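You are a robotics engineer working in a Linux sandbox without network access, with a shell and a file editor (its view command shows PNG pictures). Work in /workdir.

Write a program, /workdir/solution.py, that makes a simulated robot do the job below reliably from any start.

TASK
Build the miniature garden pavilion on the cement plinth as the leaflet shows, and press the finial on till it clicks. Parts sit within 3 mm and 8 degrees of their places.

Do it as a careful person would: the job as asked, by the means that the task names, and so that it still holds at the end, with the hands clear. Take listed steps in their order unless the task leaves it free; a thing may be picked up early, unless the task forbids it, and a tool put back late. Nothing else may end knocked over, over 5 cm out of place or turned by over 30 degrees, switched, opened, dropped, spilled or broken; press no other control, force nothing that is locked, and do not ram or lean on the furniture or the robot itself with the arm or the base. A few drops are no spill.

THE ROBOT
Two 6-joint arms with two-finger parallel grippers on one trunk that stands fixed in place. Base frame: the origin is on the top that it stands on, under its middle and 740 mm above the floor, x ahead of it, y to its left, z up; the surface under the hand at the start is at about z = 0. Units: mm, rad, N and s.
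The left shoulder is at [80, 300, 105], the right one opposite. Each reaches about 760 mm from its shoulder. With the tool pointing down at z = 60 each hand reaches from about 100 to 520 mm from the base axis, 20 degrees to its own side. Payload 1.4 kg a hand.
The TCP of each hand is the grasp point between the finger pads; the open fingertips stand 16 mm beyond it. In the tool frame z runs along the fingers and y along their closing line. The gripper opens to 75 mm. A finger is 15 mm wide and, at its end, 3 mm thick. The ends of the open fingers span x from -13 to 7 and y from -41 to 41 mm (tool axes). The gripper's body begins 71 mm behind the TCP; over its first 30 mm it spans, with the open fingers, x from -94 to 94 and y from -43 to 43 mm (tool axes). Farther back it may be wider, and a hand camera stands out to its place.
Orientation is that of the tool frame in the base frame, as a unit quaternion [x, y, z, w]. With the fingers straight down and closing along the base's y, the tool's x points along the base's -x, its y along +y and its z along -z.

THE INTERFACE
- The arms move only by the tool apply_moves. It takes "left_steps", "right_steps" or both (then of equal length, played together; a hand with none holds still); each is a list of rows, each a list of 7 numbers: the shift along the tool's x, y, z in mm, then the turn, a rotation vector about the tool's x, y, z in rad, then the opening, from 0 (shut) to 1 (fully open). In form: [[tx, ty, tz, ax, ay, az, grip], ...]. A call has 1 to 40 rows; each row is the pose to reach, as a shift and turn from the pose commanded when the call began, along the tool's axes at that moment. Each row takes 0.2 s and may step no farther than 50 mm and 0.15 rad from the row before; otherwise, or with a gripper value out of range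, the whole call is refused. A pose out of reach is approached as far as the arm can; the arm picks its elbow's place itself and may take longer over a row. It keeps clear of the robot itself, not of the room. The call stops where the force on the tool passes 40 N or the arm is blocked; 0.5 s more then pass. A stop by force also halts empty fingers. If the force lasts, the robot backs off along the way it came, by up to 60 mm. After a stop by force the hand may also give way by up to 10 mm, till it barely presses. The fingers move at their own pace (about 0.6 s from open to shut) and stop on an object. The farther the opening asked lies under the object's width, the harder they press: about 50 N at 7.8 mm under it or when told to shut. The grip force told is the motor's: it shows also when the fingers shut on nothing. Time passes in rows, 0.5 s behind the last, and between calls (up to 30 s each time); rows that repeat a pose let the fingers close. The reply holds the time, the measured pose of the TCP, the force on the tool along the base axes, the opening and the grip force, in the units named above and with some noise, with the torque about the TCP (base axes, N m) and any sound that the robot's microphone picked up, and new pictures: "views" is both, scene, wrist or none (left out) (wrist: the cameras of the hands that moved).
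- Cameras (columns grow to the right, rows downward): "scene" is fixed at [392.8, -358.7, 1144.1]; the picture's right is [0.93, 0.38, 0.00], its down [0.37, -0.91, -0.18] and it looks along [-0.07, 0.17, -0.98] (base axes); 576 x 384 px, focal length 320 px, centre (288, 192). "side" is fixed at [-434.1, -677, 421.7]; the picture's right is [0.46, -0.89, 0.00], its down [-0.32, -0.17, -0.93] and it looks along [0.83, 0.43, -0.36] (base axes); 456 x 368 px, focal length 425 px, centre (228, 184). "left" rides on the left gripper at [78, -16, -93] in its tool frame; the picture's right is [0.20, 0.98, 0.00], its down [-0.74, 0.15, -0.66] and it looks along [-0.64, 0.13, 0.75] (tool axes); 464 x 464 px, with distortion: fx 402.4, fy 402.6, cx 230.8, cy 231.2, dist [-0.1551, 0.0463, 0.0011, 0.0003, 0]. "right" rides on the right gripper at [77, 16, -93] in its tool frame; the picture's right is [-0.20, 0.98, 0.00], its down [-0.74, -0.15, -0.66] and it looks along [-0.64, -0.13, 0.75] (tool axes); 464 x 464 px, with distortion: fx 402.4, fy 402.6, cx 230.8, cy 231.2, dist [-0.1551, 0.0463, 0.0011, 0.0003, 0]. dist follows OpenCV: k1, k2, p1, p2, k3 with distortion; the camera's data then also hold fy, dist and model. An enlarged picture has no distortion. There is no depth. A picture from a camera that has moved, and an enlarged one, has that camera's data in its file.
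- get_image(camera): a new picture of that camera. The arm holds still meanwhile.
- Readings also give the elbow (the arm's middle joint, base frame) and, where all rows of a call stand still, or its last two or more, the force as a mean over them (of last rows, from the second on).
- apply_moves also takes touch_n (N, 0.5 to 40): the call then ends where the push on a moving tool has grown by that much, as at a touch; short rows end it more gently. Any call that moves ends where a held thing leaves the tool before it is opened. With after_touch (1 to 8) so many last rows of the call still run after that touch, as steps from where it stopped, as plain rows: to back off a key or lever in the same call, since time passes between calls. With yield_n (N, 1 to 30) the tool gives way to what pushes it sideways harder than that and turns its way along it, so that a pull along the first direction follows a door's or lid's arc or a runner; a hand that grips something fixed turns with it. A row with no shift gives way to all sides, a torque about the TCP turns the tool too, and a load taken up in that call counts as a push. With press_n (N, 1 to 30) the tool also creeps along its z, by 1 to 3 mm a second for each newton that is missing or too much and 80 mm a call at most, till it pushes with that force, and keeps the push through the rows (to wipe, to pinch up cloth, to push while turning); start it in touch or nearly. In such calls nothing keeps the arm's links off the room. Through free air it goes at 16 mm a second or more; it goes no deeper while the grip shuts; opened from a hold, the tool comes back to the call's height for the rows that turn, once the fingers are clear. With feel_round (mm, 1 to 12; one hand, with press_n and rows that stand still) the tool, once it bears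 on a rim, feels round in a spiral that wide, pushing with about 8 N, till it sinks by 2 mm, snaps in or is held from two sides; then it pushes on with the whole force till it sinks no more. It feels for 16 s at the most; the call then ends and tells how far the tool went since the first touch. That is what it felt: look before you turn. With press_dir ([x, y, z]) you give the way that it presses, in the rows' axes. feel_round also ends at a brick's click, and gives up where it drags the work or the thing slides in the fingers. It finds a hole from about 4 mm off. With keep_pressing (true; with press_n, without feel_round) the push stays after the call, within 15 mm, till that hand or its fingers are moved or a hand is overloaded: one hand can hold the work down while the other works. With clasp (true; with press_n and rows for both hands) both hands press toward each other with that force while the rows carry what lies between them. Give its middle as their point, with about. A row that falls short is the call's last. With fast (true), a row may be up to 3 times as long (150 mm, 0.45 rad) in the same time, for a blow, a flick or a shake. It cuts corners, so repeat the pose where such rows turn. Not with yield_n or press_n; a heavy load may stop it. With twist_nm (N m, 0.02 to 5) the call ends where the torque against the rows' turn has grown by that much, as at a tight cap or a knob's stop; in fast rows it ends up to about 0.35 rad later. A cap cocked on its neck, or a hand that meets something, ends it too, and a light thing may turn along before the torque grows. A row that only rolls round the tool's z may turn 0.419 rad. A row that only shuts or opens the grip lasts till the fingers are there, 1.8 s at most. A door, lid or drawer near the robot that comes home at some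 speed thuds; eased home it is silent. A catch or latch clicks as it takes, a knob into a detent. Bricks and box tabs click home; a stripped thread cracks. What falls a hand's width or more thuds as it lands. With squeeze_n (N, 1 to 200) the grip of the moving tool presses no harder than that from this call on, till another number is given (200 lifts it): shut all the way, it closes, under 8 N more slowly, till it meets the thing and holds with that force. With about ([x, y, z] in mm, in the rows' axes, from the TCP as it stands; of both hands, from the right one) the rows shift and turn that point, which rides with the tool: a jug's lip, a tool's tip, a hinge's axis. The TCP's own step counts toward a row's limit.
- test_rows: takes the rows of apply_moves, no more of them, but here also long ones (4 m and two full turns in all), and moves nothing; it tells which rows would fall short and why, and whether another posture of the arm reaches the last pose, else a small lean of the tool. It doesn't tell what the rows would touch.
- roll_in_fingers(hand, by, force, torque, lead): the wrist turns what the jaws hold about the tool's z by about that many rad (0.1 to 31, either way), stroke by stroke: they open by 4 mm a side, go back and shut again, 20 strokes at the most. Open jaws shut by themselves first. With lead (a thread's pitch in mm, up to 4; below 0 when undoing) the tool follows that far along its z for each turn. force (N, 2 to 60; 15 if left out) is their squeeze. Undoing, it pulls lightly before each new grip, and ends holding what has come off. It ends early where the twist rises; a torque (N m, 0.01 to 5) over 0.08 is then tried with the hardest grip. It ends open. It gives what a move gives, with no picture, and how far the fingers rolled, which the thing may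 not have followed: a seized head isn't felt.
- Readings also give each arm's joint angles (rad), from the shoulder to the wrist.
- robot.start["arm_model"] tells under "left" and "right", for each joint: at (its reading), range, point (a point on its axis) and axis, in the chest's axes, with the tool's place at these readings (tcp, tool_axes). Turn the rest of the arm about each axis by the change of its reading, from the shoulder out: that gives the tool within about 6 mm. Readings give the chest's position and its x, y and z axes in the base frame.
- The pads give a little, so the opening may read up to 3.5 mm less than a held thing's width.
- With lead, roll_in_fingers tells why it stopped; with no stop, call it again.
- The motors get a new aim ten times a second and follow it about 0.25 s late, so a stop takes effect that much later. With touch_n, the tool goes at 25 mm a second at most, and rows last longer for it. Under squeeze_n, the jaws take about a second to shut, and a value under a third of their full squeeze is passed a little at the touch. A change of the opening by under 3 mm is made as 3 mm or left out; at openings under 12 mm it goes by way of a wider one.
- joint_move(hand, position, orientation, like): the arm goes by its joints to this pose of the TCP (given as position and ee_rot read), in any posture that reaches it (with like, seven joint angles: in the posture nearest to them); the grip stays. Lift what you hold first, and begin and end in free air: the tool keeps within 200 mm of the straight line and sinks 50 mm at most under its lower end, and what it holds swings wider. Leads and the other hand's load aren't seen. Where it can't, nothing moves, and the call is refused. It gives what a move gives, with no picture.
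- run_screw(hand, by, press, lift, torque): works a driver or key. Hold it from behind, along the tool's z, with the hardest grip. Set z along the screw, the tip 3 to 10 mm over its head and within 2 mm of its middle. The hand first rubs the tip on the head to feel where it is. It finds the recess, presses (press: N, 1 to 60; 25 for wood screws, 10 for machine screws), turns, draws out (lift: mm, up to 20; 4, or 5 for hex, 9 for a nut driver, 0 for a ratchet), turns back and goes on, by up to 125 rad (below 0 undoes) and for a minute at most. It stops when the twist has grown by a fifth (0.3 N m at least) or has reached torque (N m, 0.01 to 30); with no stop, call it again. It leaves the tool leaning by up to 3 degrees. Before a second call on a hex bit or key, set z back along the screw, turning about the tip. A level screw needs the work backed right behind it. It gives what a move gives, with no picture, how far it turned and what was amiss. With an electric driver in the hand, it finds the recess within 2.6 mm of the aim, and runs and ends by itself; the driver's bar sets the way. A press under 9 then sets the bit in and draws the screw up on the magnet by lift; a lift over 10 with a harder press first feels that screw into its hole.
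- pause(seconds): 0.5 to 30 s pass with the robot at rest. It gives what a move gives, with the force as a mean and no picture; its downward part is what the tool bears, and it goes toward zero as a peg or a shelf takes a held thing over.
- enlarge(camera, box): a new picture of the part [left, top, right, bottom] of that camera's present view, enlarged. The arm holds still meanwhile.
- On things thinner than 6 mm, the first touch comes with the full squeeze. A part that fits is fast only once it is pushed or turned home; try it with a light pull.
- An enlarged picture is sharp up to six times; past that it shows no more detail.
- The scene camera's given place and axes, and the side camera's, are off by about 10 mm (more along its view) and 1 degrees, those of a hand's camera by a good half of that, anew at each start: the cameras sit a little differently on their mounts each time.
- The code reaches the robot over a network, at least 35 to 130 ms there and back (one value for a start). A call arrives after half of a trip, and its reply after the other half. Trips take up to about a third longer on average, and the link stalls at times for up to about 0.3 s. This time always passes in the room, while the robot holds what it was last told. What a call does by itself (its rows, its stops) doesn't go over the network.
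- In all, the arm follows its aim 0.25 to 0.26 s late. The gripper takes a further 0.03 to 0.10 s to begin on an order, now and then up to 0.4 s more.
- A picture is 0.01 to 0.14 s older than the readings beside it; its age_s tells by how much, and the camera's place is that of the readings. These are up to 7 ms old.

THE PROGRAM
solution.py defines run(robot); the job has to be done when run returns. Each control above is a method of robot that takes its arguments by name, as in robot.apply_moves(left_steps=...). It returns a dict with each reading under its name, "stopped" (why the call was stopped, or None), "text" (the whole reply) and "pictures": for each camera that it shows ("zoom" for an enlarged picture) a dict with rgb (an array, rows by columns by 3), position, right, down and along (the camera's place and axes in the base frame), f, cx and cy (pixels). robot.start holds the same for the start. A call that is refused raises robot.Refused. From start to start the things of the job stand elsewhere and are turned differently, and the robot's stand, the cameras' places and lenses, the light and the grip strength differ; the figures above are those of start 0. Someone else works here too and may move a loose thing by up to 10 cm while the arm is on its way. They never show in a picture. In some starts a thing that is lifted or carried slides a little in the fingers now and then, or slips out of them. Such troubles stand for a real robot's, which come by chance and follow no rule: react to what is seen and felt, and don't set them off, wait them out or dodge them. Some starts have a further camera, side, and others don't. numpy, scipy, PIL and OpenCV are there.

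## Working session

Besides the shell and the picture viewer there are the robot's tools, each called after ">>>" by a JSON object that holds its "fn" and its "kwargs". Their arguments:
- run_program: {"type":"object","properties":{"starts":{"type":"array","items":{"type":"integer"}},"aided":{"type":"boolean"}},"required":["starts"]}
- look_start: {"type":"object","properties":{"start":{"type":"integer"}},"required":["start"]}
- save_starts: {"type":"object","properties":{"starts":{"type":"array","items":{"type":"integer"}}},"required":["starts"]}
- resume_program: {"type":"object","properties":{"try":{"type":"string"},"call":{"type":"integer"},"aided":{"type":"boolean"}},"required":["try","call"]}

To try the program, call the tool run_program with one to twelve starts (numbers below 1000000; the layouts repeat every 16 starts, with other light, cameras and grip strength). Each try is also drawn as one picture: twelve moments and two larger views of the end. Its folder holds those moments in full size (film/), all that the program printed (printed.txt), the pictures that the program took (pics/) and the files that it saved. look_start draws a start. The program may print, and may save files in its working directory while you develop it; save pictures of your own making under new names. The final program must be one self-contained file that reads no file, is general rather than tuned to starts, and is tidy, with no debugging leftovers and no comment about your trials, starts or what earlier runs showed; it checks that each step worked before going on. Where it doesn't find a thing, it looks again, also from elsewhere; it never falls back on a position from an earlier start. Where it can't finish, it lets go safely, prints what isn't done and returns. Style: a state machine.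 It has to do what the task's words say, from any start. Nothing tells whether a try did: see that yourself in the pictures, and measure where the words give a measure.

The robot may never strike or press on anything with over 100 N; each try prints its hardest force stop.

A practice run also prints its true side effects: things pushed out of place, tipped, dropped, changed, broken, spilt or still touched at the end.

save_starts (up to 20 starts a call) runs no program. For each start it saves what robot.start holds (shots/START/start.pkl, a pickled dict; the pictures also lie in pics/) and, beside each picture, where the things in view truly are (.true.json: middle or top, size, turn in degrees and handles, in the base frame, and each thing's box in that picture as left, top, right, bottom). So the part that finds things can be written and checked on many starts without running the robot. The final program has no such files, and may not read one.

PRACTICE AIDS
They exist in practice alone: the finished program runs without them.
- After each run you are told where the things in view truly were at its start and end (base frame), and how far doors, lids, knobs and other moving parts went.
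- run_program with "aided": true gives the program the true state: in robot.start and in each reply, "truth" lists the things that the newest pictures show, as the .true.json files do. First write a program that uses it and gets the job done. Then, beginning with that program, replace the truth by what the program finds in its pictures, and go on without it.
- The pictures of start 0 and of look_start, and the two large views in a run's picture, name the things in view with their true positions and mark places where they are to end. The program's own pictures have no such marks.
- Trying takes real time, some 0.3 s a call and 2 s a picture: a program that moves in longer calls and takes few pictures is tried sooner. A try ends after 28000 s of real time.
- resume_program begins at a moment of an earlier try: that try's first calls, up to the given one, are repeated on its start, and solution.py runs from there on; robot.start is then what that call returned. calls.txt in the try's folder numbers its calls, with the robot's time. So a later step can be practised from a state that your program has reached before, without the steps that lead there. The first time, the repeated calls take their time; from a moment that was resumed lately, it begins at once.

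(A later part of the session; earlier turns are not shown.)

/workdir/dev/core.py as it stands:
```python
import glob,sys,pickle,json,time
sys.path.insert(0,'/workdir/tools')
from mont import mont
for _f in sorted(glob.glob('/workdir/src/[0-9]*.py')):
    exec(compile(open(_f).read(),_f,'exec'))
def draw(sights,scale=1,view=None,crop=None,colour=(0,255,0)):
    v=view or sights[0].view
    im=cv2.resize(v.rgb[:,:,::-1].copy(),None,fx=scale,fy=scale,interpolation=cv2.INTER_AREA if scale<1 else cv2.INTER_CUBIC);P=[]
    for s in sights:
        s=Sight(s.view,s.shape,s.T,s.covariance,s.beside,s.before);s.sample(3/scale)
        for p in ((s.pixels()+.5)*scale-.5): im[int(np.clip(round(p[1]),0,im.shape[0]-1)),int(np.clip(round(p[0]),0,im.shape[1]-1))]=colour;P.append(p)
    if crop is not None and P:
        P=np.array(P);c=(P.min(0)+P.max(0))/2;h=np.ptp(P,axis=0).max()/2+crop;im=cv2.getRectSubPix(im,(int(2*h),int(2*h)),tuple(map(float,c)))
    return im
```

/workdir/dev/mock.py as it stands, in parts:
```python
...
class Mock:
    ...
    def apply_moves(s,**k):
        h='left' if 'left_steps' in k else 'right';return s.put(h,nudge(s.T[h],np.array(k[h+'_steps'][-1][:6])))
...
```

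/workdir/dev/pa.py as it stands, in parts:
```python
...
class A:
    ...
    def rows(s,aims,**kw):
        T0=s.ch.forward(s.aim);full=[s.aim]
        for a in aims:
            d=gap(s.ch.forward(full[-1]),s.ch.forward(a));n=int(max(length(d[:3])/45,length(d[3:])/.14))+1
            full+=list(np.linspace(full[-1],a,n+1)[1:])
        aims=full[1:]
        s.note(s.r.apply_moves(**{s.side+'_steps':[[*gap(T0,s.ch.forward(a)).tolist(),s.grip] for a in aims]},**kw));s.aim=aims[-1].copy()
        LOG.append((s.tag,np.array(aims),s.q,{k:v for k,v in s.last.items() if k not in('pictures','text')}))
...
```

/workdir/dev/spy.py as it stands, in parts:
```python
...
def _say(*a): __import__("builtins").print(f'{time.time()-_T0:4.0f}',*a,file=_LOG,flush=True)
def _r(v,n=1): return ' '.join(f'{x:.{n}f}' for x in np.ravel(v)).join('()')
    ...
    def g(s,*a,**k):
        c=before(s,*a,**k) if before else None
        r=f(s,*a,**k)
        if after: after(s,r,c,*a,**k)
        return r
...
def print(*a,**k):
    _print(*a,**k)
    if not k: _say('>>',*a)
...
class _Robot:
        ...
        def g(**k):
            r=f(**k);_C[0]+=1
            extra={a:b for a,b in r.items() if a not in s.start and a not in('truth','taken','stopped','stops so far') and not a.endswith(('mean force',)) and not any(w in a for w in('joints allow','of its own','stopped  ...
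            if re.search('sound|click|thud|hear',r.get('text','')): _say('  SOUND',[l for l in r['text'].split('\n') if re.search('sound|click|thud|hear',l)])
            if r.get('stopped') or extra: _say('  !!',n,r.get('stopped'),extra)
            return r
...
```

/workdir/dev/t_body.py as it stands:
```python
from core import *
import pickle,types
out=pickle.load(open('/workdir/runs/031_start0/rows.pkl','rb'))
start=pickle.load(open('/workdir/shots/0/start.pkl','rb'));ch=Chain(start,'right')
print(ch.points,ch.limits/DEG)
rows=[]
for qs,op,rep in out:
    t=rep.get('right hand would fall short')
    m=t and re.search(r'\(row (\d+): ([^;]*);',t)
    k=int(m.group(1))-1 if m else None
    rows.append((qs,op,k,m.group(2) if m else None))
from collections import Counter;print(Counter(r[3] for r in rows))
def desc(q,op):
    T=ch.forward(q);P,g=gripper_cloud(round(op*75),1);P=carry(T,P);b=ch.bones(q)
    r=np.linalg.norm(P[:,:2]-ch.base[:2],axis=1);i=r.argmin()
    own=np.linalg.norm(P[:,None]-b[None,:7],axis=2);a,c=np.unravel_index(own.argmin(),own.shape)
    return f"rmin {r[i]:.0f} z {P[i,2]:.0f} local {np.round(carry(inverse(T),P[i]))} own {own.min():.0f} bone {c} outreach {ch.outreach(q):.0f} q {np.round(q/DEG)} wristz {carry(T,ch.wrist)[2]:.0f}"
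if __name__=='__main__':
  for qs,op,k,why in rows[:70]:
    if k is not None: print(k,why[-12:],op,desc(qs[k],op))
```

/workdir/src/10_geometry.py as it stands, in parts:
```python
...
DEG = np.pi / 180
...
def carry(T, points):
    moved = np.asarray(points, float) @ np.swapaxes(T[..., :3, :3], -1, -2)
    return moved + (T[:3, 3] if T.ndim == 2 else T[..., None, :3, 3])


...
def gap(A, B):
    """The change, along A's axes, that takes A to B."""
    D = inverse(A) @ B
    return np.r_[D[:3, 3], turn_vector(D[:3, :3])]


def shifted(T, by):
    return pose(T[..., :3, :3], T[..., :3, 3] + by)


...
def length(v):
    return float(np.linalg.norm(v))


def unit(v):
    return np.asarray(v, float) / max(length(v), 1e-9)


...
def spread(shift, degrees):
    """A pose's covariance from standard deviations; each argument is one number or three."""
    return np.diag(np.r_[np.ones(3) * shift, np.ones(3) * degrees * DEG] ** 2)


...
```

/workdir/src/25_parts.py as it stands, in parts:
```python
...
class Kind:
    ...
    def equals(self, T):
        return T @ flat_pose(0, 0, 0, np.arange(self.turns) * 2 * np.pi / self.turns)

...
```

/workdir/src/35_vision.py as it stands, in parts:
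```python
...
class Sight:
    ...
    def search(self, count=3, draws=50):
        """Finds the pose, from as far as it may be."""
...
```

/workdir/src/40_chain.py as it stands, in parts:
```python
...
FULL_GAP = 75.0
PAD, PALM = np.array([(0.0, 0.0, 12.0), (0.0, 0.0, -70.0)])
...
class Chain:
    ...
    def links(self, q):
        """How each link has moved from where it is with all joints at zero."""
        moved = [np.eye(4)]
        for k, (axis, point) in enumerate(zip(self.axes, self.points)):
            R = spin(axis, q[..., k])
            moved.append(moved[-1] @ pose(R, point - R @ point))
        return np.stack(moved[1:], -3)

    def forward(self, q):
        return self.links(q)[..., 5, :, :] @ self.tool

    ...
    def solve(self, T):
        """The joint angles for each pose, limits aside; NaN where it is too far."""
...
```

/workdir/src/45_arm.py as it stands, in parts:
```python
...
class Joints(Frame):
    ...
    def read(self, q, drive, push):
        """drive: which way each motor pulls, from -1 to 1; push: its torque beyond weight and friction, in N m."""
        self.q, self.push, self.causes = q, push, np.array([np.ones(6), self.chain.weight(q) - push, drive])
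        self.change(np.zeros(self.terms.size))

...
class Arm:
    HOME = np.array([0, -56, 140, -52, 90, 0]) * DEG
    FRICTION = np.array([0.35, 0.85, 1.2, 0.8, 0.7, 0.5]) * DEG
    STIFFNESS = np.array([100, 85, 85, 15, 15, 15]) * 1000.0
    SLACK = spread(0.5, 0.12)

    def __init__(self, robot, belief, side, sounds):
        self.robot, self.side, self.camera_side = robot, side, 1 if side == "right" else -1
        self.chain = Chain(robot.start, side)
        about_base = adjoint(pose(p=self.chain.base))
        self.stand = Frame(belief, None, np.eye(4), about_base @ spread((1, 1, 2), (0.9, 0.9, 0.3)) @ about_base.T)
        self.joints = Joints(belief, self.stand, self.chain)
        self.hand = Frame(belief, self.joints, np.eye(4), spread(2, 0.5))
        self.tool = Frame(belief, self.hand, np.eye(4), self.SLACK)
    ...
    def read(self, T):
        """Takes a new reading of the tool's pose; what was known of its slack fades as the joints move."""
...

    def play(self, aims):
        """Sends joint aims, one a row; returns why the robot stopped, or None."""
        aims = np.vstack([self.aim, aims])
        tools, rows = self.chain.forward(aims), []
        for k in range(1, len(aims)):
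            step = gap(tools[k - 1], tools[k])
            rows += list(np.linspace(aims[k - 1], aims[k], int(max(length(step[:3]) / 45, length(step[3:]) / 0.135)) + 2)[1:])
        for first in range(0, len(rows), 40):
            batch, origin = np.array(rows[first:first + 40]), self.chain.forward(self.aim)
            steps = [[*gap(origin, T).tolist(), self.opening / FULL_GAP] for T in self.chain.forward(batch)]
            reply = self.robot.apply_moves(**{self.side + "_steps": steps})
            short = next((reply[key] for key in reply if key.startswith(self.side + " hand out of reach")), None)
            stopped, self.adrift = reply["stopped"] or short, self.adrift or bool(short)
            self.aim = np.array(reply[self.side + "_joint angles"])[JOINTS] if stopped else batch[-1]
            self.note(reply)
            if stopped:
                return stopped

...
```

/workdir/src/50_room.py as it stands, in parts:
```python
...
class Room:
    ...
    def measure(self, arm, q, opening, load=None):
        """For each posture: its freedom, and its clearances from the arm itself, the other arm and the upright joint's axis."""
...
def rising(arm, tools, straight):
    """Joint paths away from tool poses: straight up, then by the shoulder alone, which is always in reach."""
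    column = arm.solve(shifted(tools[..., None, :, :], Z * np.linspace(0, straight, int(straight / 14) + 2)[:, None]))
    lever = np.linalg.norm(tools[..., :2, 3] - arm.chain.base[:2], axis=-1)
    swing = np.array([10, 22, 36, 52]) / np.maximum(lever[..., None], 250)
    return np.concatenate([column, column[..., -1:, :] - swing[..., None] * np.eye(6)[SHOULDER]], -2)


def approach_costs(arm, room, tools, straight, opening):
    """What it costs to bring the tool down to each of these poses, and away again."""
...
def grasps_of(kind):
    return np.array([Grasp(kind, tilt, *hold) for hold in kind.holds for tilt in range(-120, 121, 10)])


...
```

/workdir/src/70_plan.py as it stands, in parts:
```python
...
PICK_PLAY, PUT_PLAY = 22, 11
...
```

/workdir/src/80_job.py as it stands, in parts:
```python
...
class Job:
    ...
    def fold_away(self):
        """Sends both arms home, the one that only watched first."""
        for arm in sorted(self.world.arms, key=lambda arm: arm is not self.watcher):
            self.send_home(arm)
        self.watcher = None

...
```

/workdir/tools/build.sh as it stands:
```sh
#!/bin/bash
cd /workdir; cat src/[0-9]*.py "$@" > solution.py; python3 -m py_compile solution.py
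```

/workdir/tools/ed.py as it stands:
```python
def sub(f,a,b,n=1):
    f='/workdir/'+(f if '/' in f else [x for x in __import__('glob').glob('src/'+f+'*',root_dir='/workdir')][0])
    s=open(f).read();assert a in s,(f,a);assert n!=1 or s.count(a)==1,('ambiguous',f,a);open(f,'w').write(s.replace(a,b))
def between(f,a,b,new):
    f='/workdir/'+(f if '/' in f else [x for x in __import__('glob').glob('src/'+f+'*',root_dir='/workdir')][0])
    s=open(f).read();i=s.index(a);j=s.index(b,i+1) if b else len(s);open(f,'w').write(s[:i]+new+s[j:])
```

```bash
cd /workdir/dev; sed -i "s#out=pickle.load(open('/workdir/runs/031_start0/rows.pkl','rb'))#out=pickle.load(open('/workdir/runs/031_start0/rows.pkl','rb'))+pickle.load(open('/workdir/runs/033_start0/rows.pkl','rb'))#" t_body.py; cat > t_body4.py <<'E'
from t_body import *
from scipy.optimize import least_squares
Qb=[];Qo=[];ops=[]
for qs,op,k,why in rows:
    if why and 'body' not in why: continue
    if k is not None and k<9: continue
    if k is None: Qo.append(qs[-1])
    else: Qb.append((qs[k]+qs[k-1])/2);ops.append(op)
Qb=np.array(Qb);Qo=np.array(Qo);Q=np.vstack([Qb,Qo]);nb=len(Qb);print(nb,len(Qo))
T=ch.forward(Q);L=ch.links(Q)
def seg(p,a,b):
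    d=b-a;t=np.clip(((p-a)*d).sum(-1)/((d*d).sum(-1)+1e-9),0,1);return np.linalg.norm(p-a-t[...,None]*d,axis=-1)
P=ch.points
K=int(sys.argv[1])
def parts(x):
    h=x[:4*K].reshape(K,4);y=x[4*K:]
    H=carry(T,h[:,:3])
    A=[]
    a=np.array([P[0,0],P[0,1],0]);A.append(seg(H,a+X*y[0],a+X*y[0]+Z*y[1])-y[2])
    s=carry(L[:,0],np.array([P[1]+[y[3],-y[5],y[4]],P[1]+[y[3],y[5],y[4]]]));A.append(seg(H,s[:,:1],s[:,1:])-40)
    u=carry(L[:,1],np.array([P[1]+[y[6],0,y[7]],P[2]+[y[6],0,0]]));A.append(seg(H,u[:,:1],u[:,1:])-y[8])
    return np.stack(A,-1)-h[:,3:]
def res(x):
    c=parts(x).min((1,2));return np.r_[c[:nb],np.minimum(c[nb:],0)]
best=None
H0=np.array([(88,16,-106,10),(0,0,-120,50),(-30,0,-70,50),(0,30,-75,30),(0,-30,-75,30),(-70,0,-60,30),(0,0,-20,40),(60,0,-110,20)],float)[:K]
for s in range(10):
    x0=np.r_[H0.ravel(),0,70,40,0,0,25,0,0,30]+np.random.default_rng(s).normal(size=4*K+9)*6
    r=least_squares(res,x0,loss='soft_l1',f_scale=2,max_nfev=60)
    if best is None or r.cost<best.cost: best=r
x=best.x;print(best.cost,x[:4*K].reshape(K,4).round(),x[4*K:].round());c=res(x)[:nb];print(np.percentile(c,[0,1,10,50,90,99,100]).round(1))
w=parts(x)[:nb].reshape(nb,-1).argmin(1);print(np.bincount(w,minlength=3*K).reshape(K,3))
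for i in np.argsort(-c)[:5]: print(round(c[i]),desc(Q[i],.5))
E
for k in 3 5 8; do timeout 500 python3 t_body4.py $k | tail -n +13; done
```

```text
929 197
384.5120123978587 [[   1.    7. -266.   28.]
 [ -47.   -0. -239.   91.]
 [ -44.    0. -237.   91.]] [ -3.  84.  40. -74.  53. -31. -15. 264. 174.]
[-3.  -1.8 -0.9  0.   1.   3.9 15. ]
[[  0   0   0]
 [  0   0 181]
 [  0   2 746]]
15 rmin 62 z 84 local [  86.   33. -130.] own 49 bone 0 outreach 105 q [-40. -51. 154.  46.  42. -51.] wristz 211
9 rmin 73 z 98 local [  12.  -45. -101.] own 55 bone 0 outreach 110 q [ 47. -44. 157.  48. 132.  62.] wristz 184
8 rmin 49 z 75 local [  12.   45. -101.] own 39 bone 0 outreach 93 q [-28. -36. 160.  63.  38. -98.] wristz 159
5 rmin 71 z 121 local [  12.   45. -101.] own 53 bone 0 outreach 116 q [-13. -37. 149.  65.  50. -86.] wristz 207
5 rmin 59 z 96 local [  12.  -45. -101.] own 40 bone 0 outreach 103 q [ 67. -40. 155.  61. 132.  85.] wristz 182
929 197
2146.731608523663 [[ -17.    4. -163.  -28.]
 [ -51.   -3. -195.  -28.]
 [ -53.   -2. -165.  -28.]
 [ -43.    2. -144.  -30.]
 [ -32.  -11. -144.  -30.]] [-1.0000000e+00  1.0800000e+02 -4.5000000e+01  8.2000000e+01
  6.9000000e+01 -1.2308048e+07  1.6000000e+02 -1.0000000e+01
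  3.6000000e+01]
[-7.1 -5.2 -3.2  0.   3.5  9.6 14.1]
[[  0  14 188]
 [  0   3 125]
 [  0   5 212]
 [  0   3 263]
 [  0   7 109]]
14 rmin 54 z 236 local [  12.   45. -101.] own 60 bone 0 outreach 123 q [ 25. -33. 125.  87.  89. -46.] wristz 303
13 rmin 78 z 65 local [  6. -46. -58.] own 61 bone 0 outreach 131 q [ 61. -21. 150.  70. 134. 116.] wristz 176
12 rmin 56 z 229 local [  12.   45. -101.] own 63 bone 0 outreach 124 q [-12. -34. 127.  85.  88. -50.] wristz 296
12 rmin 81 z 126 local [  -9.  -45. -101.] own 66 bone 0 outreach 139 q [  5. -23. 150.  61.  72.  64.] wristz 176
12 rmin 58 z 243 local [  64.   33. -104.] own 60 bone 0 outreach 138 q [-31. -29. 126.  88.  94. -41.] wristz 293
929 197
1650.4475684395366 [[ -11.    5. -175.  -30.]
 [ -46.   -3. -188.  -36.]
 [ -60.    2. -194.  -34.]
 [ -41.    8. -153.  -36.]
 [ -41.   -3. -153.  -37.]
 [ -39.   -7. -140.  -36.]
 [ -38.   -4. -115.  -35.]
 [ -42.    1. -172.  -36.]] [ 1.300000e+01  9.700000e+01  9.000000e+01  7.500000e+01  6.600000e+01
 -2.582532e+06  1.550000e+02  6.000000e+00  4.100000e+01]
[-6.8 -5.8 -2.5  0.   3.1  7.8 11.9]
[[  0   3 191]
 [  0   3  69]
 [  0   0  55]
 [  0   0  98]
 [  0   1 140]
 [  0   0 107]
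 [  0   0 123]
 [  0   3 136]]
12 rmin 82 z 72 local [-44. -45. -55.] own 65 bone 0 outreach 133 q [  1. -25. 151.  60.  71.  72.] wristz 176
11 rmin 82 z 62 local [-44.  45. -55.] own 63 bone 0 outreach 136 q [ -9. -22. 152.  58. 112. -67.] wristz 163
10 rmin 105 z 124 local [ 12. -45. -62.] own 87 bone 0 outreach 204 q [-91.  -5. 132.  72.  76.  35.] wristz 197
10 rmin 78 z 209 local [ 112.   -1. -108.] own 69 bone 2 outreach 214 q [-64.  -3. 129.  75.  83.  18.] wristz 203
9 rmin 58 z 209 local [ 112.   -1. -108.] own 39 bone 2 outreach 223 q [ 56.   2. 127.  77.  89.   1.] wristz 195
```

```bash
cd /workdir/dev; python3 - <<'E'
s=open('t_body4.py').read()
s=s.replace("Qb=[];Qo=[];ops=[]","Qb=[];Qo=[];ops=[];Qf=[]").replace("ops.append(op)","ops.append(op);Qf.append(ch.solve(shifted(ch.forward(Qb[-1]),25*unit((ch.forward(qs[k-1])-ch.forward(qs[k]))[:3,3]))))")
s=s.replace("Q=np.vstack([Qb,Qo])","Q=np.vstack([Qb,Qf,Qo])").replace("return np.r_[c[:nb],np.minimum(c[nb:],0)]","k=25/np.maximum(c[nb:2*nb]-c[:nb],1);return np.r_[c[:nb]*k,np.minimum(c[2*nb:],0),.3*np.minimum(c[nb:2*nb]-c[:nb]-15,0),.1*(x-prior)]")
s=s.replace("for s in range(10):","prior=np.r_[H0.ravel(),0,70,40,0,0,25,0,0,30]\nfor s in range(6):")
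open('t_body4.py','w').write(s)
E
for k in 3 5 8; do timeout 500 python3 t_body4.py $k | tail -n +13; done
```

```text
929 197
10846.43014428401 [[  83.   20. -138.   -5.]
 [  23.   -6. -143.    8.]
 [ -28.    1.  -54.   46.]] [ 11.  73.  48.  28. -13.  -6. -17.  39.  87.]
[-29.8 -24.7 -10.    0.3  10.7  28.9  47.3]
[[  0   5 203]
 [  0   5   6]
 [  0 432 278]]
47 rmin 124 z 73 local [  6.  46. -58.] own 107 bone 0 outreach 190 q [ 94.  -4. 144.  53. 114. -60.] wristz 147
47 rmin 26 z 178 local [  64.   33. -104.] own 38 bone 1 outreach 89 q [-50. -49. 136.  73.  73. -38.] wristz 281
43 rmin 67 z 194 local [  99.   33. -119.] own 66 bone 1 outreach 174 q [ 80. -21. 133.  68.  90. -35.] wristz 241
34 rmin 60 z 180 local [ 112.   -1. -108.] own 56 bone 2 outreach 200 q [-62.  -7. 134.  68.  86.  15.] wristz 197
34 rmin 84 z 171 local [ 112.   33. -108.] own 74 bone 1 outreach 208 q [ 77.  -3. 135.  63. 100. -33.] wristz 178
929 197
8634.375703505766 [[  85.   21. -120.   20.]
 [  20.   -5. -150.   26.]
 [   2.  -41.   13.    8.]
 [ -12.   32.  -45.   38.]
 [  -7.  -50.  -49.   21.]] [ -3.  71.  38. -27.  -1.  31. -13.  -9.  50.]
[-34.  -16.2  -6.2  -0.1  12.3  35.7  61.1]
[[  0  20 244]
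 [  0   0   5]
 [  3   0 120]
 [  0   1 286]
 [  0   6 244]]
61 rmin 82 z 180 local [ 112.   -1. -108.] own 74 bone 2 outreach 210 q [-74.  -3. 133.  67.  83.  21.] wristz 188
54 rmin 90 z 133 local [ 112.   -1. -108.] own 80 bone 0 outreach 181 q [-77. -15. 142.  54.  89.  30.] wristz 186
52 rmin 78 z 209 local [ 112.   -1. -108.] own 69 bone 2 outreach 214 q [-64.  -3. 129.  75.  83.  18.] wristz 203
50 rmin 124 z 73 local [  6.  46. -58.] own 107 bone 0 outreach 190 q [ 94.  -4. 144.  53. 114. -60.] wristz 147
43 rmin 67 z 194 local [  99.   33. -119.] own 66 bone 1 outreach 174 q [ 80. -21. 133.  68.  90. -35.] wristz 241
929 197
7699.619589726938 [[  78.   19. -133.   43.]
 [  20.    4. -142.   56.]
 [ -41.    0.  -77.   95.]
 [  -8.   32.  -36.   55.]
 [  -8.  -28.  -77.   29.]
 [ -73.   -3.  -58.   29.]
 [  -2.  -41.  -26.   42.]
 [  14.   15. -113.   19.]] [-48.  34.  88. -22. -16.  -0.   0.  30.  25.]
[-46.8 -24.5  -8.9   0.1   7.5  14.   43.3]
[[ 17  12 214]
 [  0   0   0]
 [ 28  72  47]
 [ 82  80  80]
 [  0   0   0]
 [  0   0   0]
 [119  95  83]
 [  0   0   0]]
43 rmin 26 z 178 local [  64.   33. -104.] own 38 bone 1 outreach 89 q [-50. -49. 136.  73.  73. -38.] wristz 281
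34 rmin 48 z 202 local [ 112.   -1. -108.] own 47 bone 2 outreach 194 q [-57. -10. 132.  74.  87.  12.] wristz 218
23 rmin 35 z 201 local [ 112.   -1. -108.] own 39 bone 2 outreach 182 q [-55. -15. 133.  74.  88.  10.] wristz 228
20 rmin 58 z 209 local [ 112.   -1. -108.] own 39 bone 2 outreach 223 q [ 56.   2. 127.  77.  89.   1.] wristz 195
20 rmin 78 z 209 local [ 112.   -1. -108.] own 69 bone 2 outreach 214 q [-64.  -3. 129.  75.  83.  18.] wristz 203
```

```bash
cd /workdir; PYTHONPATH=tools python3 - <<'E'
from ed import *
sub('45','''    def play(self, aims):''','''    def rows(self, aims):
        """Joint aims as the robot takes them: as steps from the present aim."""
        origin = self.chain.forward(self.aim)
        return {self.side + "_steps": [[*gap(origin, T).tolist(), self.opening / FULL_GAP] for T in self.chain.forward(aims)]}

    def leeway(self, q):
        """Asks the robot by how many degrees, up to 5, elbow and wrist could fold beyond a posture; below 0 if it is barred."""
        aims = np.vstack([np.linspace(self.aim, q, 11)[1:], q + np.arange(1, 6)[:, None] * self.FOLD])
        short = re.search(r"short: row (\\d+)", self.robot.test_rows(**self.rows(aims))["text"])
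        return int(short[1]) - 11 if short else 5

    def play(self, aims):''')
sub('45','''            batch, origin = np.array(rows[first:first + 40]), self.chain.forward(self.aim)
            steps = [[*gap(origin, T).tolist(), self.opening / FULL_GAP] for T in self.chain.forward(batch)]
            reply = self.robot.apply_moves(**{self.side + "_steps": steps})
''','''            batch = np.array(rows[first:first + 40])
            reply = self.robot.apply_moves(**self.rows(batch))
''')
sub('45','''    SLACK = spread(0.5, 0.12)
''','''    FOLD = np.array([0, 0, 1, 1, 0, 0]) * DEG
    SLACK = spread(0.5, 0.12)
''')
E
cat > dev/p31.py <<'E'


def _probe(job):
    w=job.world;arm=w.arms[0]
    job.fold_away()
    for p in w.parts:
        if p.parent is w.rack and length((p.T[:3,3]-arm.chain.base)[:2])<175:
            room=w.room(arm);room.cramped[0]=45;g=grasps_of(p.kind)
            tools=p.kind.equals(p.T)@np.array([x.T for x in g]).reshape(-1,1,4,4)
            for k in range(len(g)):
                for j,t in enumerate(tools[k]):
                    if t[2,2]>.3: continue
                    arm.opening=g[k].width+PICK_PLAY
                    c=approach_costs(arm,room,t[None],p.sunk+4,arm.opening)[0]
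                    if np.isfinite(c):
                        path=rising(arm,t,p.sunk+4);cl=w.room(arm).measure(arm,path,arm.opening)[1]
                        _say(p.kind.name,g[k].tilt,_r(carry(g[k].T,PAD),0),j,f'cost {c:.1f}',_r(path[0]/DEG,0),'own',_r(cl[[0,2,-1],0],0),'leeway',[arm.leeway(q) for q in path[[0,2,-1]]])
E
ls runs/028_start42/ | grep choose | tr '\n' ' '; grep -n "errand grooved" -B1 runs/028_start42/dev.txt | tail -3; echo /workdir/runs/030_start62/ck0470_choose.pkl > resume.txt; tools/build.sh dev/spy.py dev/p31.py; head -3 runs/030_start62/calls.txt
```

```text
ck0022_choose.pkl ck0042_choose.pkl ck0085_choose.pkl ck0137_choose.pkl ck0184_choose.pkl ck0230_choose.pkl ck0254_choose.pkl ck0304_choose.pkl ck0360_choose.pkl ck0405_choose.pkl ck0455_choose.pkl ck0502_choose.pkl ck0558_choose.pkl ck0603_choose.pkl ck0629_choose.pkl ck0667_choose.pkl ck0713_choose.pkl ck0761_choose.pkl ck0812_choose.pkl ck0994_choose.pkl ck1030_choose.pkl --
523- 421 [choose] t=632 call=405
524: 422   errand grooved post left tilt 10 hold (0.0 0.0 76.0) cost 8.6 drop 0 place (50.0 50.0 18.0)
1 7.6 s apply_moves
2 8.4 s joint_move
3 15.8 s apply_moves
```

>>> {"fn": "resume_program", "kwargs": {"try": "030_start62", "call": 470}}

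```text
start 62: the program ran to its end; ended at 767 s after 175 calls; force stops 0; side effects: none; picture: runs/034_start62/film.png
truly, at the start (base frame, mm): cement plinth middle [469.0, -163.0, 15.0], turned 6.0 degrees; step block middle [303.0, -31.0, 10.0], turned -43.0 degrees; miniature table middle [312.0, -281.0, 19.0], turned 58.0 degrees; drum stool middle [230.0, -381.0, 13.0], turned 0.0 degrees; grooved post middle [141.0, 237.0, 56.0], turned -83.0 degrees; grooved post middle [149.0, 178.0, 56.0], turned -83.0 degrees; grooved post middle [156.0, 118.0, 56.0], turned -83.0 degrees; grooved post middle [163.0, 59.0, 56.0], turned -83.0 degrees; low railing middle [195.0, 209.0, 22.0], turned -83.0 degrees; low railing middle [209.0, 99.0, 22.0], turned -83.0 degrees; lattice screen middle [244.0, 159.0, 41.0], turned -83.0 degrees; beam frame middle [414.0, 139.0, 6.0], turned 70.0 degrees; large roof middle [562.0, -413.0, 32.0], turned -51.0 degrees; small roof middle [252.0, -134.0, 25.0], turned 5.0 degrees; leaflet middle [625.0, 294.0, 133.0], turned -93.0 degrees; parts holder middle [197.0, 153.0, 9.0], turned -83.0 degrees
truly, at the end (base frame, mm): cement plinth middle [478.0, -166.0, 15.0], turned -13.0 degrees; step block middle [462.0, -236.0, 17.0], turned -13.0 degrees; miniature table middle [483.0, -147.0, 37.0], turned 55.0 degrees; drum stool middle [450.0, -158.0, 31.0], turned 66.0 degrees; grooved post middle [141.0, 238.0, 56.0], turned -83.0 degrees; grooved post middle [519.0, -211.0, 68.0], turned 166.0 degrees; grooved post middle [444.0, -91.0, 68.0], turned -104.0 degrees; grooved post middle [542.0, -114.0, 68.0], turned 167.0 degrees; low railing middle [195.0, 209.0, 22.0], turned -83.0 degrees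; low railing middle [208.0, 100.0, 22.0], turned -83.0 degrees; lattice screen middle [243.0, 160.0, 41.0], turned -83.0 degrees; beam frame middle [414.0, 139.0, 6.0], turned 70.0 degrees; large roof middle [562.0, -413.0, 32.0], turned -51.0 degrees; small roof middle [323.0, -128.0, 25.0], turned 5.0 degrees
```

```bash
cd /workdir; cut -c1-150 runs/034_start62/dev.txt | head -70; echo /workdir/runs/028_start42/ck0405_choose.pkl > resume.txt
```

```text
 251   !! test_rows None {'left hand would fall short': "row 10, 15 (row 10: the arm would meet the robot's body; short by 44.0 mm and 5.829 rad; no c
 251   !! test_rows None {'left hand would fall short': "row 10, 14, 15 (row 10: the arm would meet the robot's body; short by 44.0 mm and 5.777 rad; 
 252   !! test_rows None {'left hand would fall short': "row 13, 15 (row 13: the arm would meet the robot's body; short by 8.0 mm and 6.091 rad; no cl
 252 grooved post -40 (0 0 42) 0 cost 5.9 (63 12 128 79 103 -16) own (-6 -3 -3) leeway [-1, -1, 2]
 252   !! test_rows None {'left hand would fall short': "row 11, 14, 15 (row 11: the arm would meet the robot's body; short by 8.0 mm and 6.091 rad; n
 252   !! test_rows None {'left hand would fall short': "row 11, 14, 15 (row 11: the arm would meet the robot's body; short by 8.0 mm and 6.021 rad; n
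 252   !! test_rows None {'left hand would fall short': "row 14, 15 (row 14: the arm would meet the robot's body; short by 7.0 mm and 0.035 rad; no cl
 252 grooved post -30 (0 0 42) 0 cost 3.2 (61 2 132 76 101 -19) own (-7 -4 -4) leeway [0, 0, 3]
 253   !! test_rows None {'left hand would fall short': "row 10, 14, 15 (row 10: the arm would meet the robot's body; short by 43.0 mm and 5.044 rad; 
 253   !! test_rows None {'left hand would fall short': "row 10, 14, 15 (row 10: the arm would meet the robot's body; short by 42.0 mm and 4.957 rad; 
 253   !! test_rows None {'left hand would fall short': "row 14, 15 (row 14: the arm would meet the robot's body; short by 9.0 mm and 0.035 rad; no cl
 253 grooved post -30 (0 0 42) 1 cost 5.9 (12 3 131 76 80 17) own (-2 -3 -3) leeway [-1, -1, 3]
 254   !! test_rows None {'left hand would fall short': "row 13, 14, 15 (row 13: the arm would meet the robot's body; short by 3.0 mm and 0.017 rad; n
 254   !! test_rows None {'left hand would fall short': "row 13, 14, 15 (row 13: the arm would meet the robot's body; short by 4.0 mm and 0.017 rad; n
 254   !! test_rows None {'left hand would fall short': "row 13, 14, 15 (row 13: the arm would meet the robot's body; short by 4.0 mm and 0.017 rad; n
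 254 grooved post -20 (0 0 42) 0 cost 3.0 (58 -9 135 73 98 -23) own (-13 -9 -9) leeway [2, 2, 2]
 254   !! test_rows None {'left hand would fall short': "row 14, 15 (row 14: the arm would meet the robot's body; short by 10.0 mm and 0.035 rad; no c
 255   !! test_rows None {'left hand would fall short': "row 13, 14, 15 (row 13: the arm would meet the robot's body; short by 4.0 mm and 0.017 rad; n
 255   !! test_rows None {'left hand would fall short': "row 13, 14, 15 (row 13: the arm would meet the robot's body; short by 4.0 mm and 0.017 rad; n
 255 grooved post -20 (0 0 42) 1 cost 4.9 (15 -7 134 73 82 21) own (-12 -8 -8) leeway [3, 2, 2]
 255   !! test_rows None {'left hand would fall short': "row 11, 12, 13, 14, 15 (row 11: the arm would meet the robot's body; short by 5.0 mm and 0.01
 255   !! test_rows None {'left hand would fall short': "row 12, 13, 14, 15 (row 12: the arm would meet the robot's body; short by 3.0 mm and 0.017 ra
 256   !! test_rows None {'left hand would fall short': "row 12, 13, 14, 15 (row 12: the arm would meet the robot's body; short by 3.0 mm and 0.017 ra
 256 grooved post -10 (0 0 42) 0 cost 2.8 (54 -19 138 71 94 -28) own (-23 -18 -18) leeway [0, 1, 1]
 256   !! test_rows None {'left hand would fall short': "row 13, 14, 15 (row 13: the arm would meet the robot's body; short by 9.0 mm and 0.035 rad; n
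 256   !! test_rows None {'left hand would fall short': "row 13, 14, 15 (row 13: the arm would meet the robot's body; short by 10.0 mm and 0.035 rad; 
 256   !! test_rows None {'left hand would fall short': "row 13, 14, 15 (row 13: the arm would meet the robot's body; short by 10.0 mm and 0.035 rad; 
 256 grooved post -10 (0 0 42) 1 cost 2.8 (18 -18 138 71 85 25) own (-22 -17 -17) leeway [2, 2, 2]
 256   !! test_rows None {'left hand would fall short': "row 11, 12, 13, 14, 15 (row 11: the arm would meet the robot's body; short by 7.0 mm and 0.03
 256   !! test_rows None {'left hand would fall short': "row 11, 12, 13, 14, 15 (row 11: the arm would meet the robot's body; short by 3.0 mm and 0.01
 256   !! test_rows None {'left hand would fall short': "row 11, 12, 13, 14, 15 (row 11: the arm would meet the robot's body; short by 3.0 mm and 0.01
 256 grooved post 0 (0 0 42) 0 cost 2.8 (48 -29 142 69 90 -35) own (-32 -27 -27) leeway [0, 0, 0]
 257   !! test_rows None {'left hand would fall short': "row 12, 13, 14, 15 (row 12: the arm would meet the robot's body; short by 11.0 mm and 0.035 r
 257   !! test_rows None {'left hand would fall short': "row 12, 13, 14, 15 (row 12: the arm would meet the robot's body; short by 9.0 mm and 0.035 ra
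 257   !! test_rows None {'left hand would fall short': "row 12, 13, 14, 15 (row 12: the arm would meet the robot's body; short by 9.0 mm and 0.035 ra
 257 grooved post 0 (0 0 42) 1 cost 2.8 (23 -28 141 69 90 30) own (-32 -27 -27) leeway [1, 1, 1]
 257   !! test_rows None {'left hand would fall short': "row 10, 11, 12, 13, 14, 15 (row 10: the arm would meet the robot's body; short by 42.0 mm and
 257   !! test_rows None {'left hand would fall short': "row 10, 11, 12, 13, 14, 15 (row 10: the arm would meet the robot's body; short by 35.0 mm and
 257   !! test_rows None {'left hand would fall short': "row 10, 11, 12, 13, 14, 15 (row 10: the arm would meet the robot's body; short by 34.0 mm and
 257 grooved post 0 (0 0 42) 2 cost 5.1 (12 -45 147 79 90 110) own (-31 -25 -25) leeway [-1, -1, -1]
 257   !! test_rows None {'left hand would fall short': "row 10, 11, 12, 13, 14, 15 (row 10: the arm would meet the robot's body; short by 12.0 mm and
 258   !! test_rows None {'left hand would fall short': "row 10, 11, 12, 13, 14, 15 (row 10: the arm would meet the robot's body; short by 4.0 mm and 
 258   !! test_rows None {'left hand would fall short': "row 10, 11, 12, 13, 14, 15 (row 10: the arm would meet the robot's body; short by 4.0 mm and 
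 258 grooved post 10 (0 0 42) 0 cost 5.5 (39 -39 145 68 83 -43) own (-42 -35 -35) leeway [-1, -1, -1]
 258   !! test_rows None {'left hand would fall short': "row 10, 11, 12, 13, 14, 15 (row 10: the arm would meet the robot's body; short by 4.0 mm and 
 258   !! test_rows None {'left hand would fall short': "row 11, 12, 13, 14, 15 (row 11: the arm would meet the robot's body; short by 9.0 mm and 0.03
 258   !! test_rows None {'left hand would fall short': "row 11, 12, 13, 14, 15 (row 11: the arm would meet the robot's body; short by 9.0 mm and 0.03
 258 grooved post 10 (0 0 42) 1 cost 5.1 (31 -38 145 67 96 38) own (-42 -36 -36) leeway [-1, 0, 0]
 259   !! test_rows None {'left hand would fall short': "row 11, 14, 15 (row 11: the arm would meet the robot's body; short by 8.0 mm and 6.021 rad; n
 259   !! test_rows None {'left hand would fall short': "row 11, 13, 14, 15 (row 11: the arm would meet the robot's body; short by 8.0 mm and 5.952 ra
 259   !! test_rows None {'left hand would fall short': "row 14, 15 (row 14: the arm would meet the robot's body; short by 11.0 mm and 0.052 rad; no c
 259 grooved post -30 (0 0 58) 0 cost 4.3 (61 -0 129 80 101 -19) own (-4 -4 -4) leeway [0, 0, 3]
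 259   !! test_rows None {'left hand would fall short': "row 10, 14, 15 (row 10: the arm would meet the robot's body; short by 42.0 mm and 4.957 rad; 
 260   !! test_rows None {'left hand would fall short': "row 10, 13, 14, 15 (row 10: the arm would meet the robot's body; short by 41.0 mm and 4.887 r
 260   !! test_rows None {'left hand would fall short': "row 13, 14, 15 (row 13: the arm would meet the robot's body; short by 7.0 mm and 0.035 rad; n
 260 grooved post -30 (0 0 58) 1 cost 6.6 (12 2 128 80 80 17) own (-3 -3 -3) leeway [-1, -1, 2]
 260   !! test_rows None {'left hand would fall short': "row 13, 14, 15 (row 13: the arm would meet the robot's body; short by 4.0 mm and 0.017 rad; n
 260   !! test_rows None {'left hand would fall short': "row 13, 14, 15 (row 13: the arm would meet the robot's body; short by 6.0 mm and 0.035 rad; n
 261   !! test_rows None {'left hand would fall short': "row 13, 14, 15 (row 13: the arm would meet the robot's body; short by 6.0 mm and 0.035 rad; n
 261 grooved post -20 (0 0 58) 0 cost 3.4 (58 -10 132 77 98 -24) own (-9 -7 -7) leeway [2, 2, 2]
 261   !! test_rows None {'left hand would fall short': "row 13, 14, 15 (row 13: the arm would meet the robot's body; short by 4.0 mm and 0.017 rad; n
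 261   !! test_rows None {'left hand would fall short': "row 13, 14, 15 (row 13: the arm would meet the robot's body; short by 8.0 mm and 0.035 rad; n
 261   !! test_rows None {'left hand would fall short': "row 13, 14, 15 (row 13: the arm would meet the robot's body; short by 7.0 mm and 0.035 rad; n
 261 grooved post -20 (0 0 58) 1 cost 3.4 (15 -8 131 77 82 21) own (-8 -6 -6) leeway [2, 2, 2]
 262   !! test_rows None {'left hand would fall short': "row 12, 13, 14, 15 (row 12: the arm would meet the robot's body; short by 3.0 mm and 0.017 ra
 262   !! test_rows None {'left hand would fall short': "row 13, 14, 15 (row 13: the arm would meet the robot's body; short by 11.0 mm and 0.035 rad; 
 262   !! test_rows None {'left hand would fall short': "row 13, 14, 15 (row 13: the arm would meet the robot's body; short by 11.0 mm and 0.052 rad; 
 262 grooved post -10 (0 0 58) 0 cost 3.1 (54 -20 135 75 94 -29) own (-18 -11 -11) leeway [1, 2, 2]
 262   !! test_rows None {'left hand would fall short': "row 13, 14, 15 (row 13: the arm would meet the robot's body; short by 10.0 mm and 0.035 rad; 
 262   !! test_rows None {'left hand would fall short': "row 13, 14, 15 (row 13: the arm would meet the robot's body; short by 11.0 mm and 0.052 rad; 
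```

>>> {"fn": "resume_program", "kwargs": {"try": "028_start42", "call": 405}}

```text
start 42: the program ran to its end; ended at 662 s after 165 calls; force stops 0; side effects: none; picture: runs/035_start42/film.png
truly, at the start (base frame, mm): cement plinth middle [495.0, 204.0, 15.0], turned 179.0 degrees; step block middle [286.0, 204.0, 10.0], turned -126.0 degrees; miniature table middle [368.0, 269.0, 19.0], turned 80.0 degrees; drum stool middle [210.0, 125.0, 13.0], turned -75.0 degrees; grooved post middle [165.0, 543.0, 56.0], turned -97.0 degrees; grooved post middle [158.0, 483.0, 56.0], turned -97.0 degrees; grooved post middle [151.0, 424.0, 56.0], turned -97.0 degrees; grooved post middle [144.0, 364.0, 56.0], turned -97.0 degrees; low railing middle [211.0, 502.0, 22.0], turned -97.0 degrees; low railing middle [198.0, 393.0, 22.0], turned -97.0 degrees; lattice screen middle [246.0, 443.0, 41.0], turned -97.0 degrees; beam frame middle [369.0, 429.0, 6.0], turned -17.0 degrees; large roof middle [466.0, -31.0, 32.0], turned 32.0 degrees; small roof middle [122.0, 142.0, 25.0], turned -148.0 degrees; finial middle [310.0, 75.0, 7.0], turned -40.0 degrees; parts holder middle [199.0, 448.0, 9.0], turned -97.0 degrees
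truly, at the end (base frame, mm): cement plinth middle [467.0, 207.0, 15.0], turned -174.0 degrees; step block middle [460.0, 279.0, 17.0], turned -174.0 degrees; miniature table middle [469.0, 189.0, 37.0], turned 79.0 degrees; drum stool middle [438.0, 203.0, 31.0], turned -106.0 degrees; drum stool middle [497.0, 209.0, 31.0], turned -5.0 degrees; grooved post middle [524.0, 148.0, 68.0], turned -175.0 degrees; grooved post middle [513.0, 248.0, 68.0], turned -175.0 degrees; grooved post middle [414.0, 237.0, 68.0], turned -174.0 degrees; grooved post middle [144.0, 365.0, 56.0], turned -97.0 degrees; low railing middle [211.0, 503.0, 22.0], turned -97.0 degrees; low railing middle [198.0, 393.0, 22.0], turned -97.0 degrees; lattice screen middle [246.0, 443.0, 41.0], turned -97.0 degrees; beam frame middle [369.0, 429.0, 6.0], turned -17.0 degrees; large roof middle [466.0, -31.0, 32.0], turned 32.0 degrees; small roof middle [122.0, 142.0, 25.0], turned -148.0 degrees; finial middle [310.0, 75.0, 7.0], turned -40.0 degrees
```

```bash
cd /workdir; for r in 034_start62 035_start42; do grep -v '!!' runs/$r/dev.txt | cut -c6-120 | grep -v 'leeway \[-'; echo; done; grep -h '!!' runs/034_start62/dev.txt | head -2
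```

```text
grooved post -30 (0 0 42) 0 cost 3.2 (61 2 132 76 101 -19) own (-7 -4 -4) leeway [0, 0, 3]
grooved post -20 (0 0 42) 0 cost 3.0 (58 -9 135 73 98 -23) own (-13 -9 -9) leeway [2, 2, 2]
grooved post -20 (0 0 42) 1 cost 4.9 (15 -7 134 73 82 21) own (-12 -8 -8) leeway [3, 2, 2]
grooved post -10 (0 0 42) 0 cost 2.8 (54 -19 138 71 94 -28) own (-23 -18 -18) leeway [0, 1, 1]
grooved post -10 (0 0 42) 1 cost 2.8 (18 -18 138 71 85 25) own (-22 -17 -17) leeway [2, 2, 2]
grooved post 0 (0 0 42) 0 cost 2.8 (48 -29 142 69 90 -35) own (-32 -27 -27) leeway [0, 0, 0]
grooved post 0 (0 0 42) 1 cost 2.8 (23 -28 141 69 90 30) own (-32 -27 -27) leeway [1, 1, 1]
grooved post -30 (0 0 58) 0 cost 4.3 (61 -0 129 80 101 -19) own (-4 -4 -4) leeway [0, 0, 3]
grooved post -20 (0 0 58) 0 cost 3.4 (58 -10 132 77 98 -24) own (-9 -7 -7) leeway [2, 2, 2]
grooved post -20 (0 0 58) 1 cost 3.4 (15 -8 131 77 82 21) own (-8 -6 -6) leeway [2, 2, 2]
grooved post -10 (0 0 58) 0 cost 3.1 (54 -20 135 75 94 -29) own (-18 -11 -11) leeway [1, 2, 2]
grooved post -10 (0 0 58) 1 cost 3.0 (18 -19 135 75 85 25) own (-17 -10 -10) leeway [2, 2, 2]
grooved post 0 (0 0 58) 0 cost 2.9 (48 -30 138 73 90 -35) own (-27 -19 -19) leeway [0, 1, 1]
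grooved post 0 (0 0 58) 1 cost 2.9 (23 -29 138 72 90 30) own (-27 -19 -19) leeway [1, 1, 1]
grooved post 10 (0 0 58) 1 cost 2.9 (31 -38 141 71 96 38) own (-36 -28 -28) leeway [0, 0, 0]
grooved post -10 (0 0 76) 0 cost 3.7 (54 -21 132 79 94 -29) own (-10 -6 -6) leeway [2, 1, 2]
grooved post -10 (0 0 76) 1 cost 3.7 (18 -19 131 79 85 25) own (-10 -6 -6) leeway [2, 1, 1]
grooved post 0 (0 0 76) 0 cost 3.2 (48 -30 134 77 90 -35) own (-18 -8 -8) leeway [1, 1, 1]
grooved post 0 (0 0 76) 1 cost 3.1 (23 -29 134 77 90 30) own (-18 -9 -9) leeway [1, 1, 1]
grooved post 10 (0 0 76) 0 cost 3.0 (39 -38 137 76 83 -43) own (-26 -16 -16) leeway [0, 1, 1]
grooved post 10 (0 0 76) 1 cost 3.0 (30 -38 137 75 96 38) own (-27 -16 -16) leeway [1, 1, 1]
grooved post 20 (0 0 76) 1 cost 3.0 (42 -46 139 75 104 48) own (-36 -25 -25) leeway [0, 1, 1]
low railing 40 (-26 0 21) 0 cost 5.2 (-6 -30 150 61 50 -89) own (-10 -11 -11) leeway [3, 3, 3]
low railing 50 (-26 0 21) 0 cost 5.3 (-18 -22 151 66 42 -106) own (-9 -12 -12) leeway [4, 3, 3]
low railing -10 (-26 0 25) 0 cost 4.6 (43 -9 135 63 96 -40) own (18 19 19) leeway [5, 5, 5]
low railing 20 (-26 0 25) 0 cost 4.7 (18 -31 146 58 72 -63) own (-4 -2 -2) leeway [3, 3, 3]
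low railing 30 (-26 0 25) 0 cost 4.4 (6 -33 148 59 61 -74) own (-8 -8 -8) leeway [3, 3, 3]
low railing 40 (-26 0 25) 0 cost 4.8 (-6 -30 149 62 50 -89) own (-10 -11 -11) leeway [3, 3, 3]
low railing 50 (-26 0 25) 0 cost 3.3 (-18 -23 150 67 42 -106) own (-10 -12 -12) leeway [4, 3, 3]
low railing 0 (0 0 21) 0 cost 2.2 (42 -13 136 58 90 -41) own (24 26 26) leeway [5, 5, 5]
low railing 0 (0 0 25) 0 cost 2.1 (42 -13 136 59 90 -41) own (25 26 26) leeway [5, 5, 5]
low railing 10 (0 0 25) 0 cost 4.4 (35 -21 140 55 82 -47) own (16 17 17) leeway [5, 5, 5]
low railing -10 (26 0 21) 0 cost 2.2 (51 1 127 62 95 -32) own (43 45 45) leeway [5, 5, 5]
low railing 0 (26 0 21) 0 cost 2.2 (47 -8 133 57 90 -36) own (41 42 42) leeway [5, 5, 5]
low railing 10 (26 0 21) 0 cost 4.2 (41 -16 138 52 83 -41) own (32 33 33) leeway [5, 5, 5]
low railing 20 (26 0 21) 0 cost 4.4 (34 -24 143 48 75 -47) own (23 24 24) leeway [5, 5, 5]
low railing -20 (26 0 25) 0 cost 4.3 (54 10 121 68 99 -27) own (45 44 44) leeway [3, 3, 5]
low railing -10 (26 0 25) 0 cost 2.1 (51 1 126 63 95 -32) own (43 46 46) leeway [5, 5, 5]
low railing 0 (26 0 25) 0 cost 2.1 (46 -8 132 58 90 -36) own (42 42 42) leeway [5, 5, 5]
low railing 10 (26 0 25) 0 cost 2.1 (41 -17 137 53 83 -41) own (32 34 34) leeway [5, 5, 5]
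low railing 20 (26 0 25) 0 cost 2.2 (34 -24 143 50 75 -47) own (23 24 24) leeway [5, 5, 5]
END 645 calls 1 tries

grooved post -30 (0 0 42) 2 cost 2.9 (-64 2 131 73 82 15) own (-10 -10 -10) leeway [1, 1, 4]
grooved post -20 (0 0 42) 1 cost 4.8 (-16 -10 136 70 99 -24) own (-22 -17 -17) leeway [2, 4, 4]
grooved post -20 (0 0 42) 2 cost 2.8 (-62 -9 135 70 84 18) own (-20 -16 -16) leeway [3, 4, 4]
grooved post -10 (0 0 42) 1 cost 2.7 (-20 -21 139 68 96 -29) own (-31 -26 -26) leeway [1, 3, 3]
grooved post -10 (0 0 42) 2 cost 2.8 (-58 -20 138 68 87 23) own (-30 -25 -25) leeway [3, 3, 3]
grooved post 0 (0 0 42) 1 cost 5.1 (-26 -31 142 67 91 -35) own (-40 -34 -34) leeway [1, 2, 2]
grooved post 0 (0 0 42) 2 cost 5.1 (-53 -30 141 66 91 28) own (-40 -34 -34) leeway [2, 2, 2]
grooved post -30 (0 0 58) 1 cost 5.3 (-13 -1 130 77 102 -20) own (-12 -11 -11) leeway [1, 1, 5]
grooved post -30 (0 0 58) 2 cost 3.4 (-64 0 129 77 82 15) own (-10 -10 -10) leeway [1, 1, 3]
grooved post -20 (0 0 58) 1 cost 3.0 (-16 -11 133 74 99 -24) own (-17 -14 -14) leeway [4, 4, 4]
grooved post -20 (0 0 58) 2 cost 3.0 (-62 -10 132 74 84 18) own (-16 -13 -13) leeway [4, 3, 3]
grooved post -10 (0 0 58) 1 cost 2.9 (-20 -22 136 72 96 -29) own (-26 -18 -18) leeway [3, 3, 3]
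grooved post -10 (0 0 58) 2 cost 2.9 (-58 -20 135 72 87 23) own (-25 -17 -17) leeway [3, 3, 3]
grooved post 0 (0 0 58) 1 cost 2.8 (-26 -32 139 70 91 -35) own (-34 -26 -26) leeway [2, 2, 2]
grooved post 0 (0 0 58) 2 cost 2.8 (-53 -31 138 70 91 28) own (-34 -26 -26) leeway [2, 2, 3]
grooved post 10 (0 0 58) 1 cost 5.2 (-35 -41 141 70 85 -44) own (-43 -34 -34) leeway [1, 1, 1]
grooved post 10 (0 0 58) 2 cost 5.2 (-45 -40 141 69 97 36) own (-44 -35 -35) leeway [1, 2, 2]
grooved post -20 (0 0 76) 1 cost 3.6 (-16 -13 130 79 99 -24) own (-14 -10 -10) leeway [4, 4, 4]
grooved post -20 (0 0 76) 2 cost 3.6 (-62 -11 129 79 84 18) own (-13 -10 -10) leeway [3, 3, 3]
grooved post -10 (0 0 76) 1 cost 3.1 (-20 -22 132 76 96 -29) own (-17 -13 -13) leeway [3, 4, 4]
grooved post -10 (0 0 76) 2 cost 3.1 (-58 -21 131 76 87 23) own (-16 -12 -12) leeway [3, 3, 3]
grooved post 0 (0 0 76) 1 cost 2.9 (-26 -32 134 75 91 -35) own (-24 -15 -15) leeway [2, 3, 3]
grooved post 0 (0 0 76) 2 cost 2.9 (-53 -31 134 74 91 28) own (-25 -16 -16) leeway [3, 3, 3]
grooved post 10 (0 0 76) 1 cost 2.9 (-35 -40 137 74 85 -44) own (-32 -21 -21) leeway [2, 2, 2]
grooved post 10 (0 0 76) 2 cost 2.8 (-45 -40 137 73 97 36) own (-34 -23 -23) leeway [2, 3, 3]
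grooved post 20 (0 0 76) 1 cost 5.1 (-49 -47 139 74 75 -57) own (-41 -29 -29) leeway [1, 2, 2]
grooved post 20 (0 0 76) 2 cost 5.4 (-32 -48 139 73 106 47) own (-43 -31 -31) leeway [1, 2, 2]
low railing 40 (-26 0 21) 1 cost 5.2 (5 -34 151 59 131 86) own (-23 -24 -24) leeway [3, 3, 3]
low railing 50 (-26 0 21) 1 cost 5.8 (19 -26 152 65 139 106) own (-22 -25 -25) leeway [3, 3, 3]
low railing -10 (-26 0 25) 1 cost 4.6 (-46 -10 136 60 85 35) own (8 10 10) leeway [5, 5, 5]
low railing 30 (-26 0 25) 1 cost 4.4 (-9 -37 149 57 120 70) own (-21 -20 -20) leeway [3, 4, 4]
low railing 40 (-26 0 25) 1 cost 4.8 (5 -35 150 60 131 86) own (-23 -24 -24) leeway [3, 3, 3]
low railing 50 (-26 0 25) 1 cost 3.3 (19 -27 151 66 139 106) own (-23 -25 -25) leeway [3, 3, 3]
low railing -10 (0 0 21) 1 cost 4.5 (-50 -5 132 59 86 31) own (25 27 27) leeway [5, 5, 5]
low railing 0 (0 0 21) 1 cost 2.2 (-45 -14 137 55 91 36) own (15 17 17) leeway [5, 5, 5]
low railing -10 (0 0 25) 1 cost 4.1 (-50 -5 131 60 86 31) own (26 27 27) leeway [5, 5, 5]
low railing 0 (0 0 25) 1 cost 2.1 (-45 -14 136 56 91 36) own (16 17 17) leeway [5, 5, 5]
low railing 10 (0 0 25) 1 cost 4.4 (-39 -23 141 53 98 42) own (6 8 8) leeway [5, 5, 5]
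low railing -30 (26 0 21) 0 cost 5.5 (28 -24 155 58 119 -68) own (-15 -15 -15) leeway [1, 1, 2]
low railing -10 (26 0 21) 1 cost 4.2 (-53 0 127 59 86 27) own (45 46 46) leeway [5, 5, 5]
low railing 0 (26 0 21) 1 cost 2.2 (-49 -9 133 54 91 32) own (34 35 35) leeway [5, 5, 5]
low railing 10 (26 0 21) 1 cost 4.2 (-44 -18 139 49 97 36) own (23 25 25) leeway [5, 5, 5]
low railing 20 (26 0 21) 1 cost 4.3 (-37 -26 144 46 105 42) own (14 14 14) leeway [5, 5, 5]
low railing -30 (26 0 25) 0 cost 4.9 (28 -24 154 59 119 -68) own (-15 -15 -15) leeway [1, 1, 2]
low railing -20 (26 0 25) 1 cost 4.3 (-56 9 121 65 83 23) own (54 52 52) leeway [5, 5, 5]
low railing -10 (26 0 25) 1 cost 2.1 (-53 -0 127 60 86 27) own (45 47 47) leeway [5, 5, 5]
low railing 0 (26 0 25) 1 cost 2.0 (-49 -9 132 55 91 32) own (34 36 36) leeway [5, 5, 5]
low railing 10 (26 0 25) 1 cost 2.1 (-44 -18 138 50 97 36) own (24 25 25) leeway [5, 5, 5]
low railing 20 (26 0 25) 1 cost 2.2 (-37 -27 143 47 105 42) own (14 15 15) leeway [5, 5, 5]
END 570 calls 0 tries

 251   !! test_rows None {'left hand would fall short': "row 10, 15 (row 10: the arm would meet the robot's body; short by 44.0 mm and 5.829 rad; no clear posture reaches the last pose from here)"}
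 251   !! test_rows None {'left hand would fall short': "row 10, 14, 15 (row 10: the arm would meet the robot's body; short by 44.0 mm and 5.777 rad; no clear posture reaches the last pose from here)"}
```

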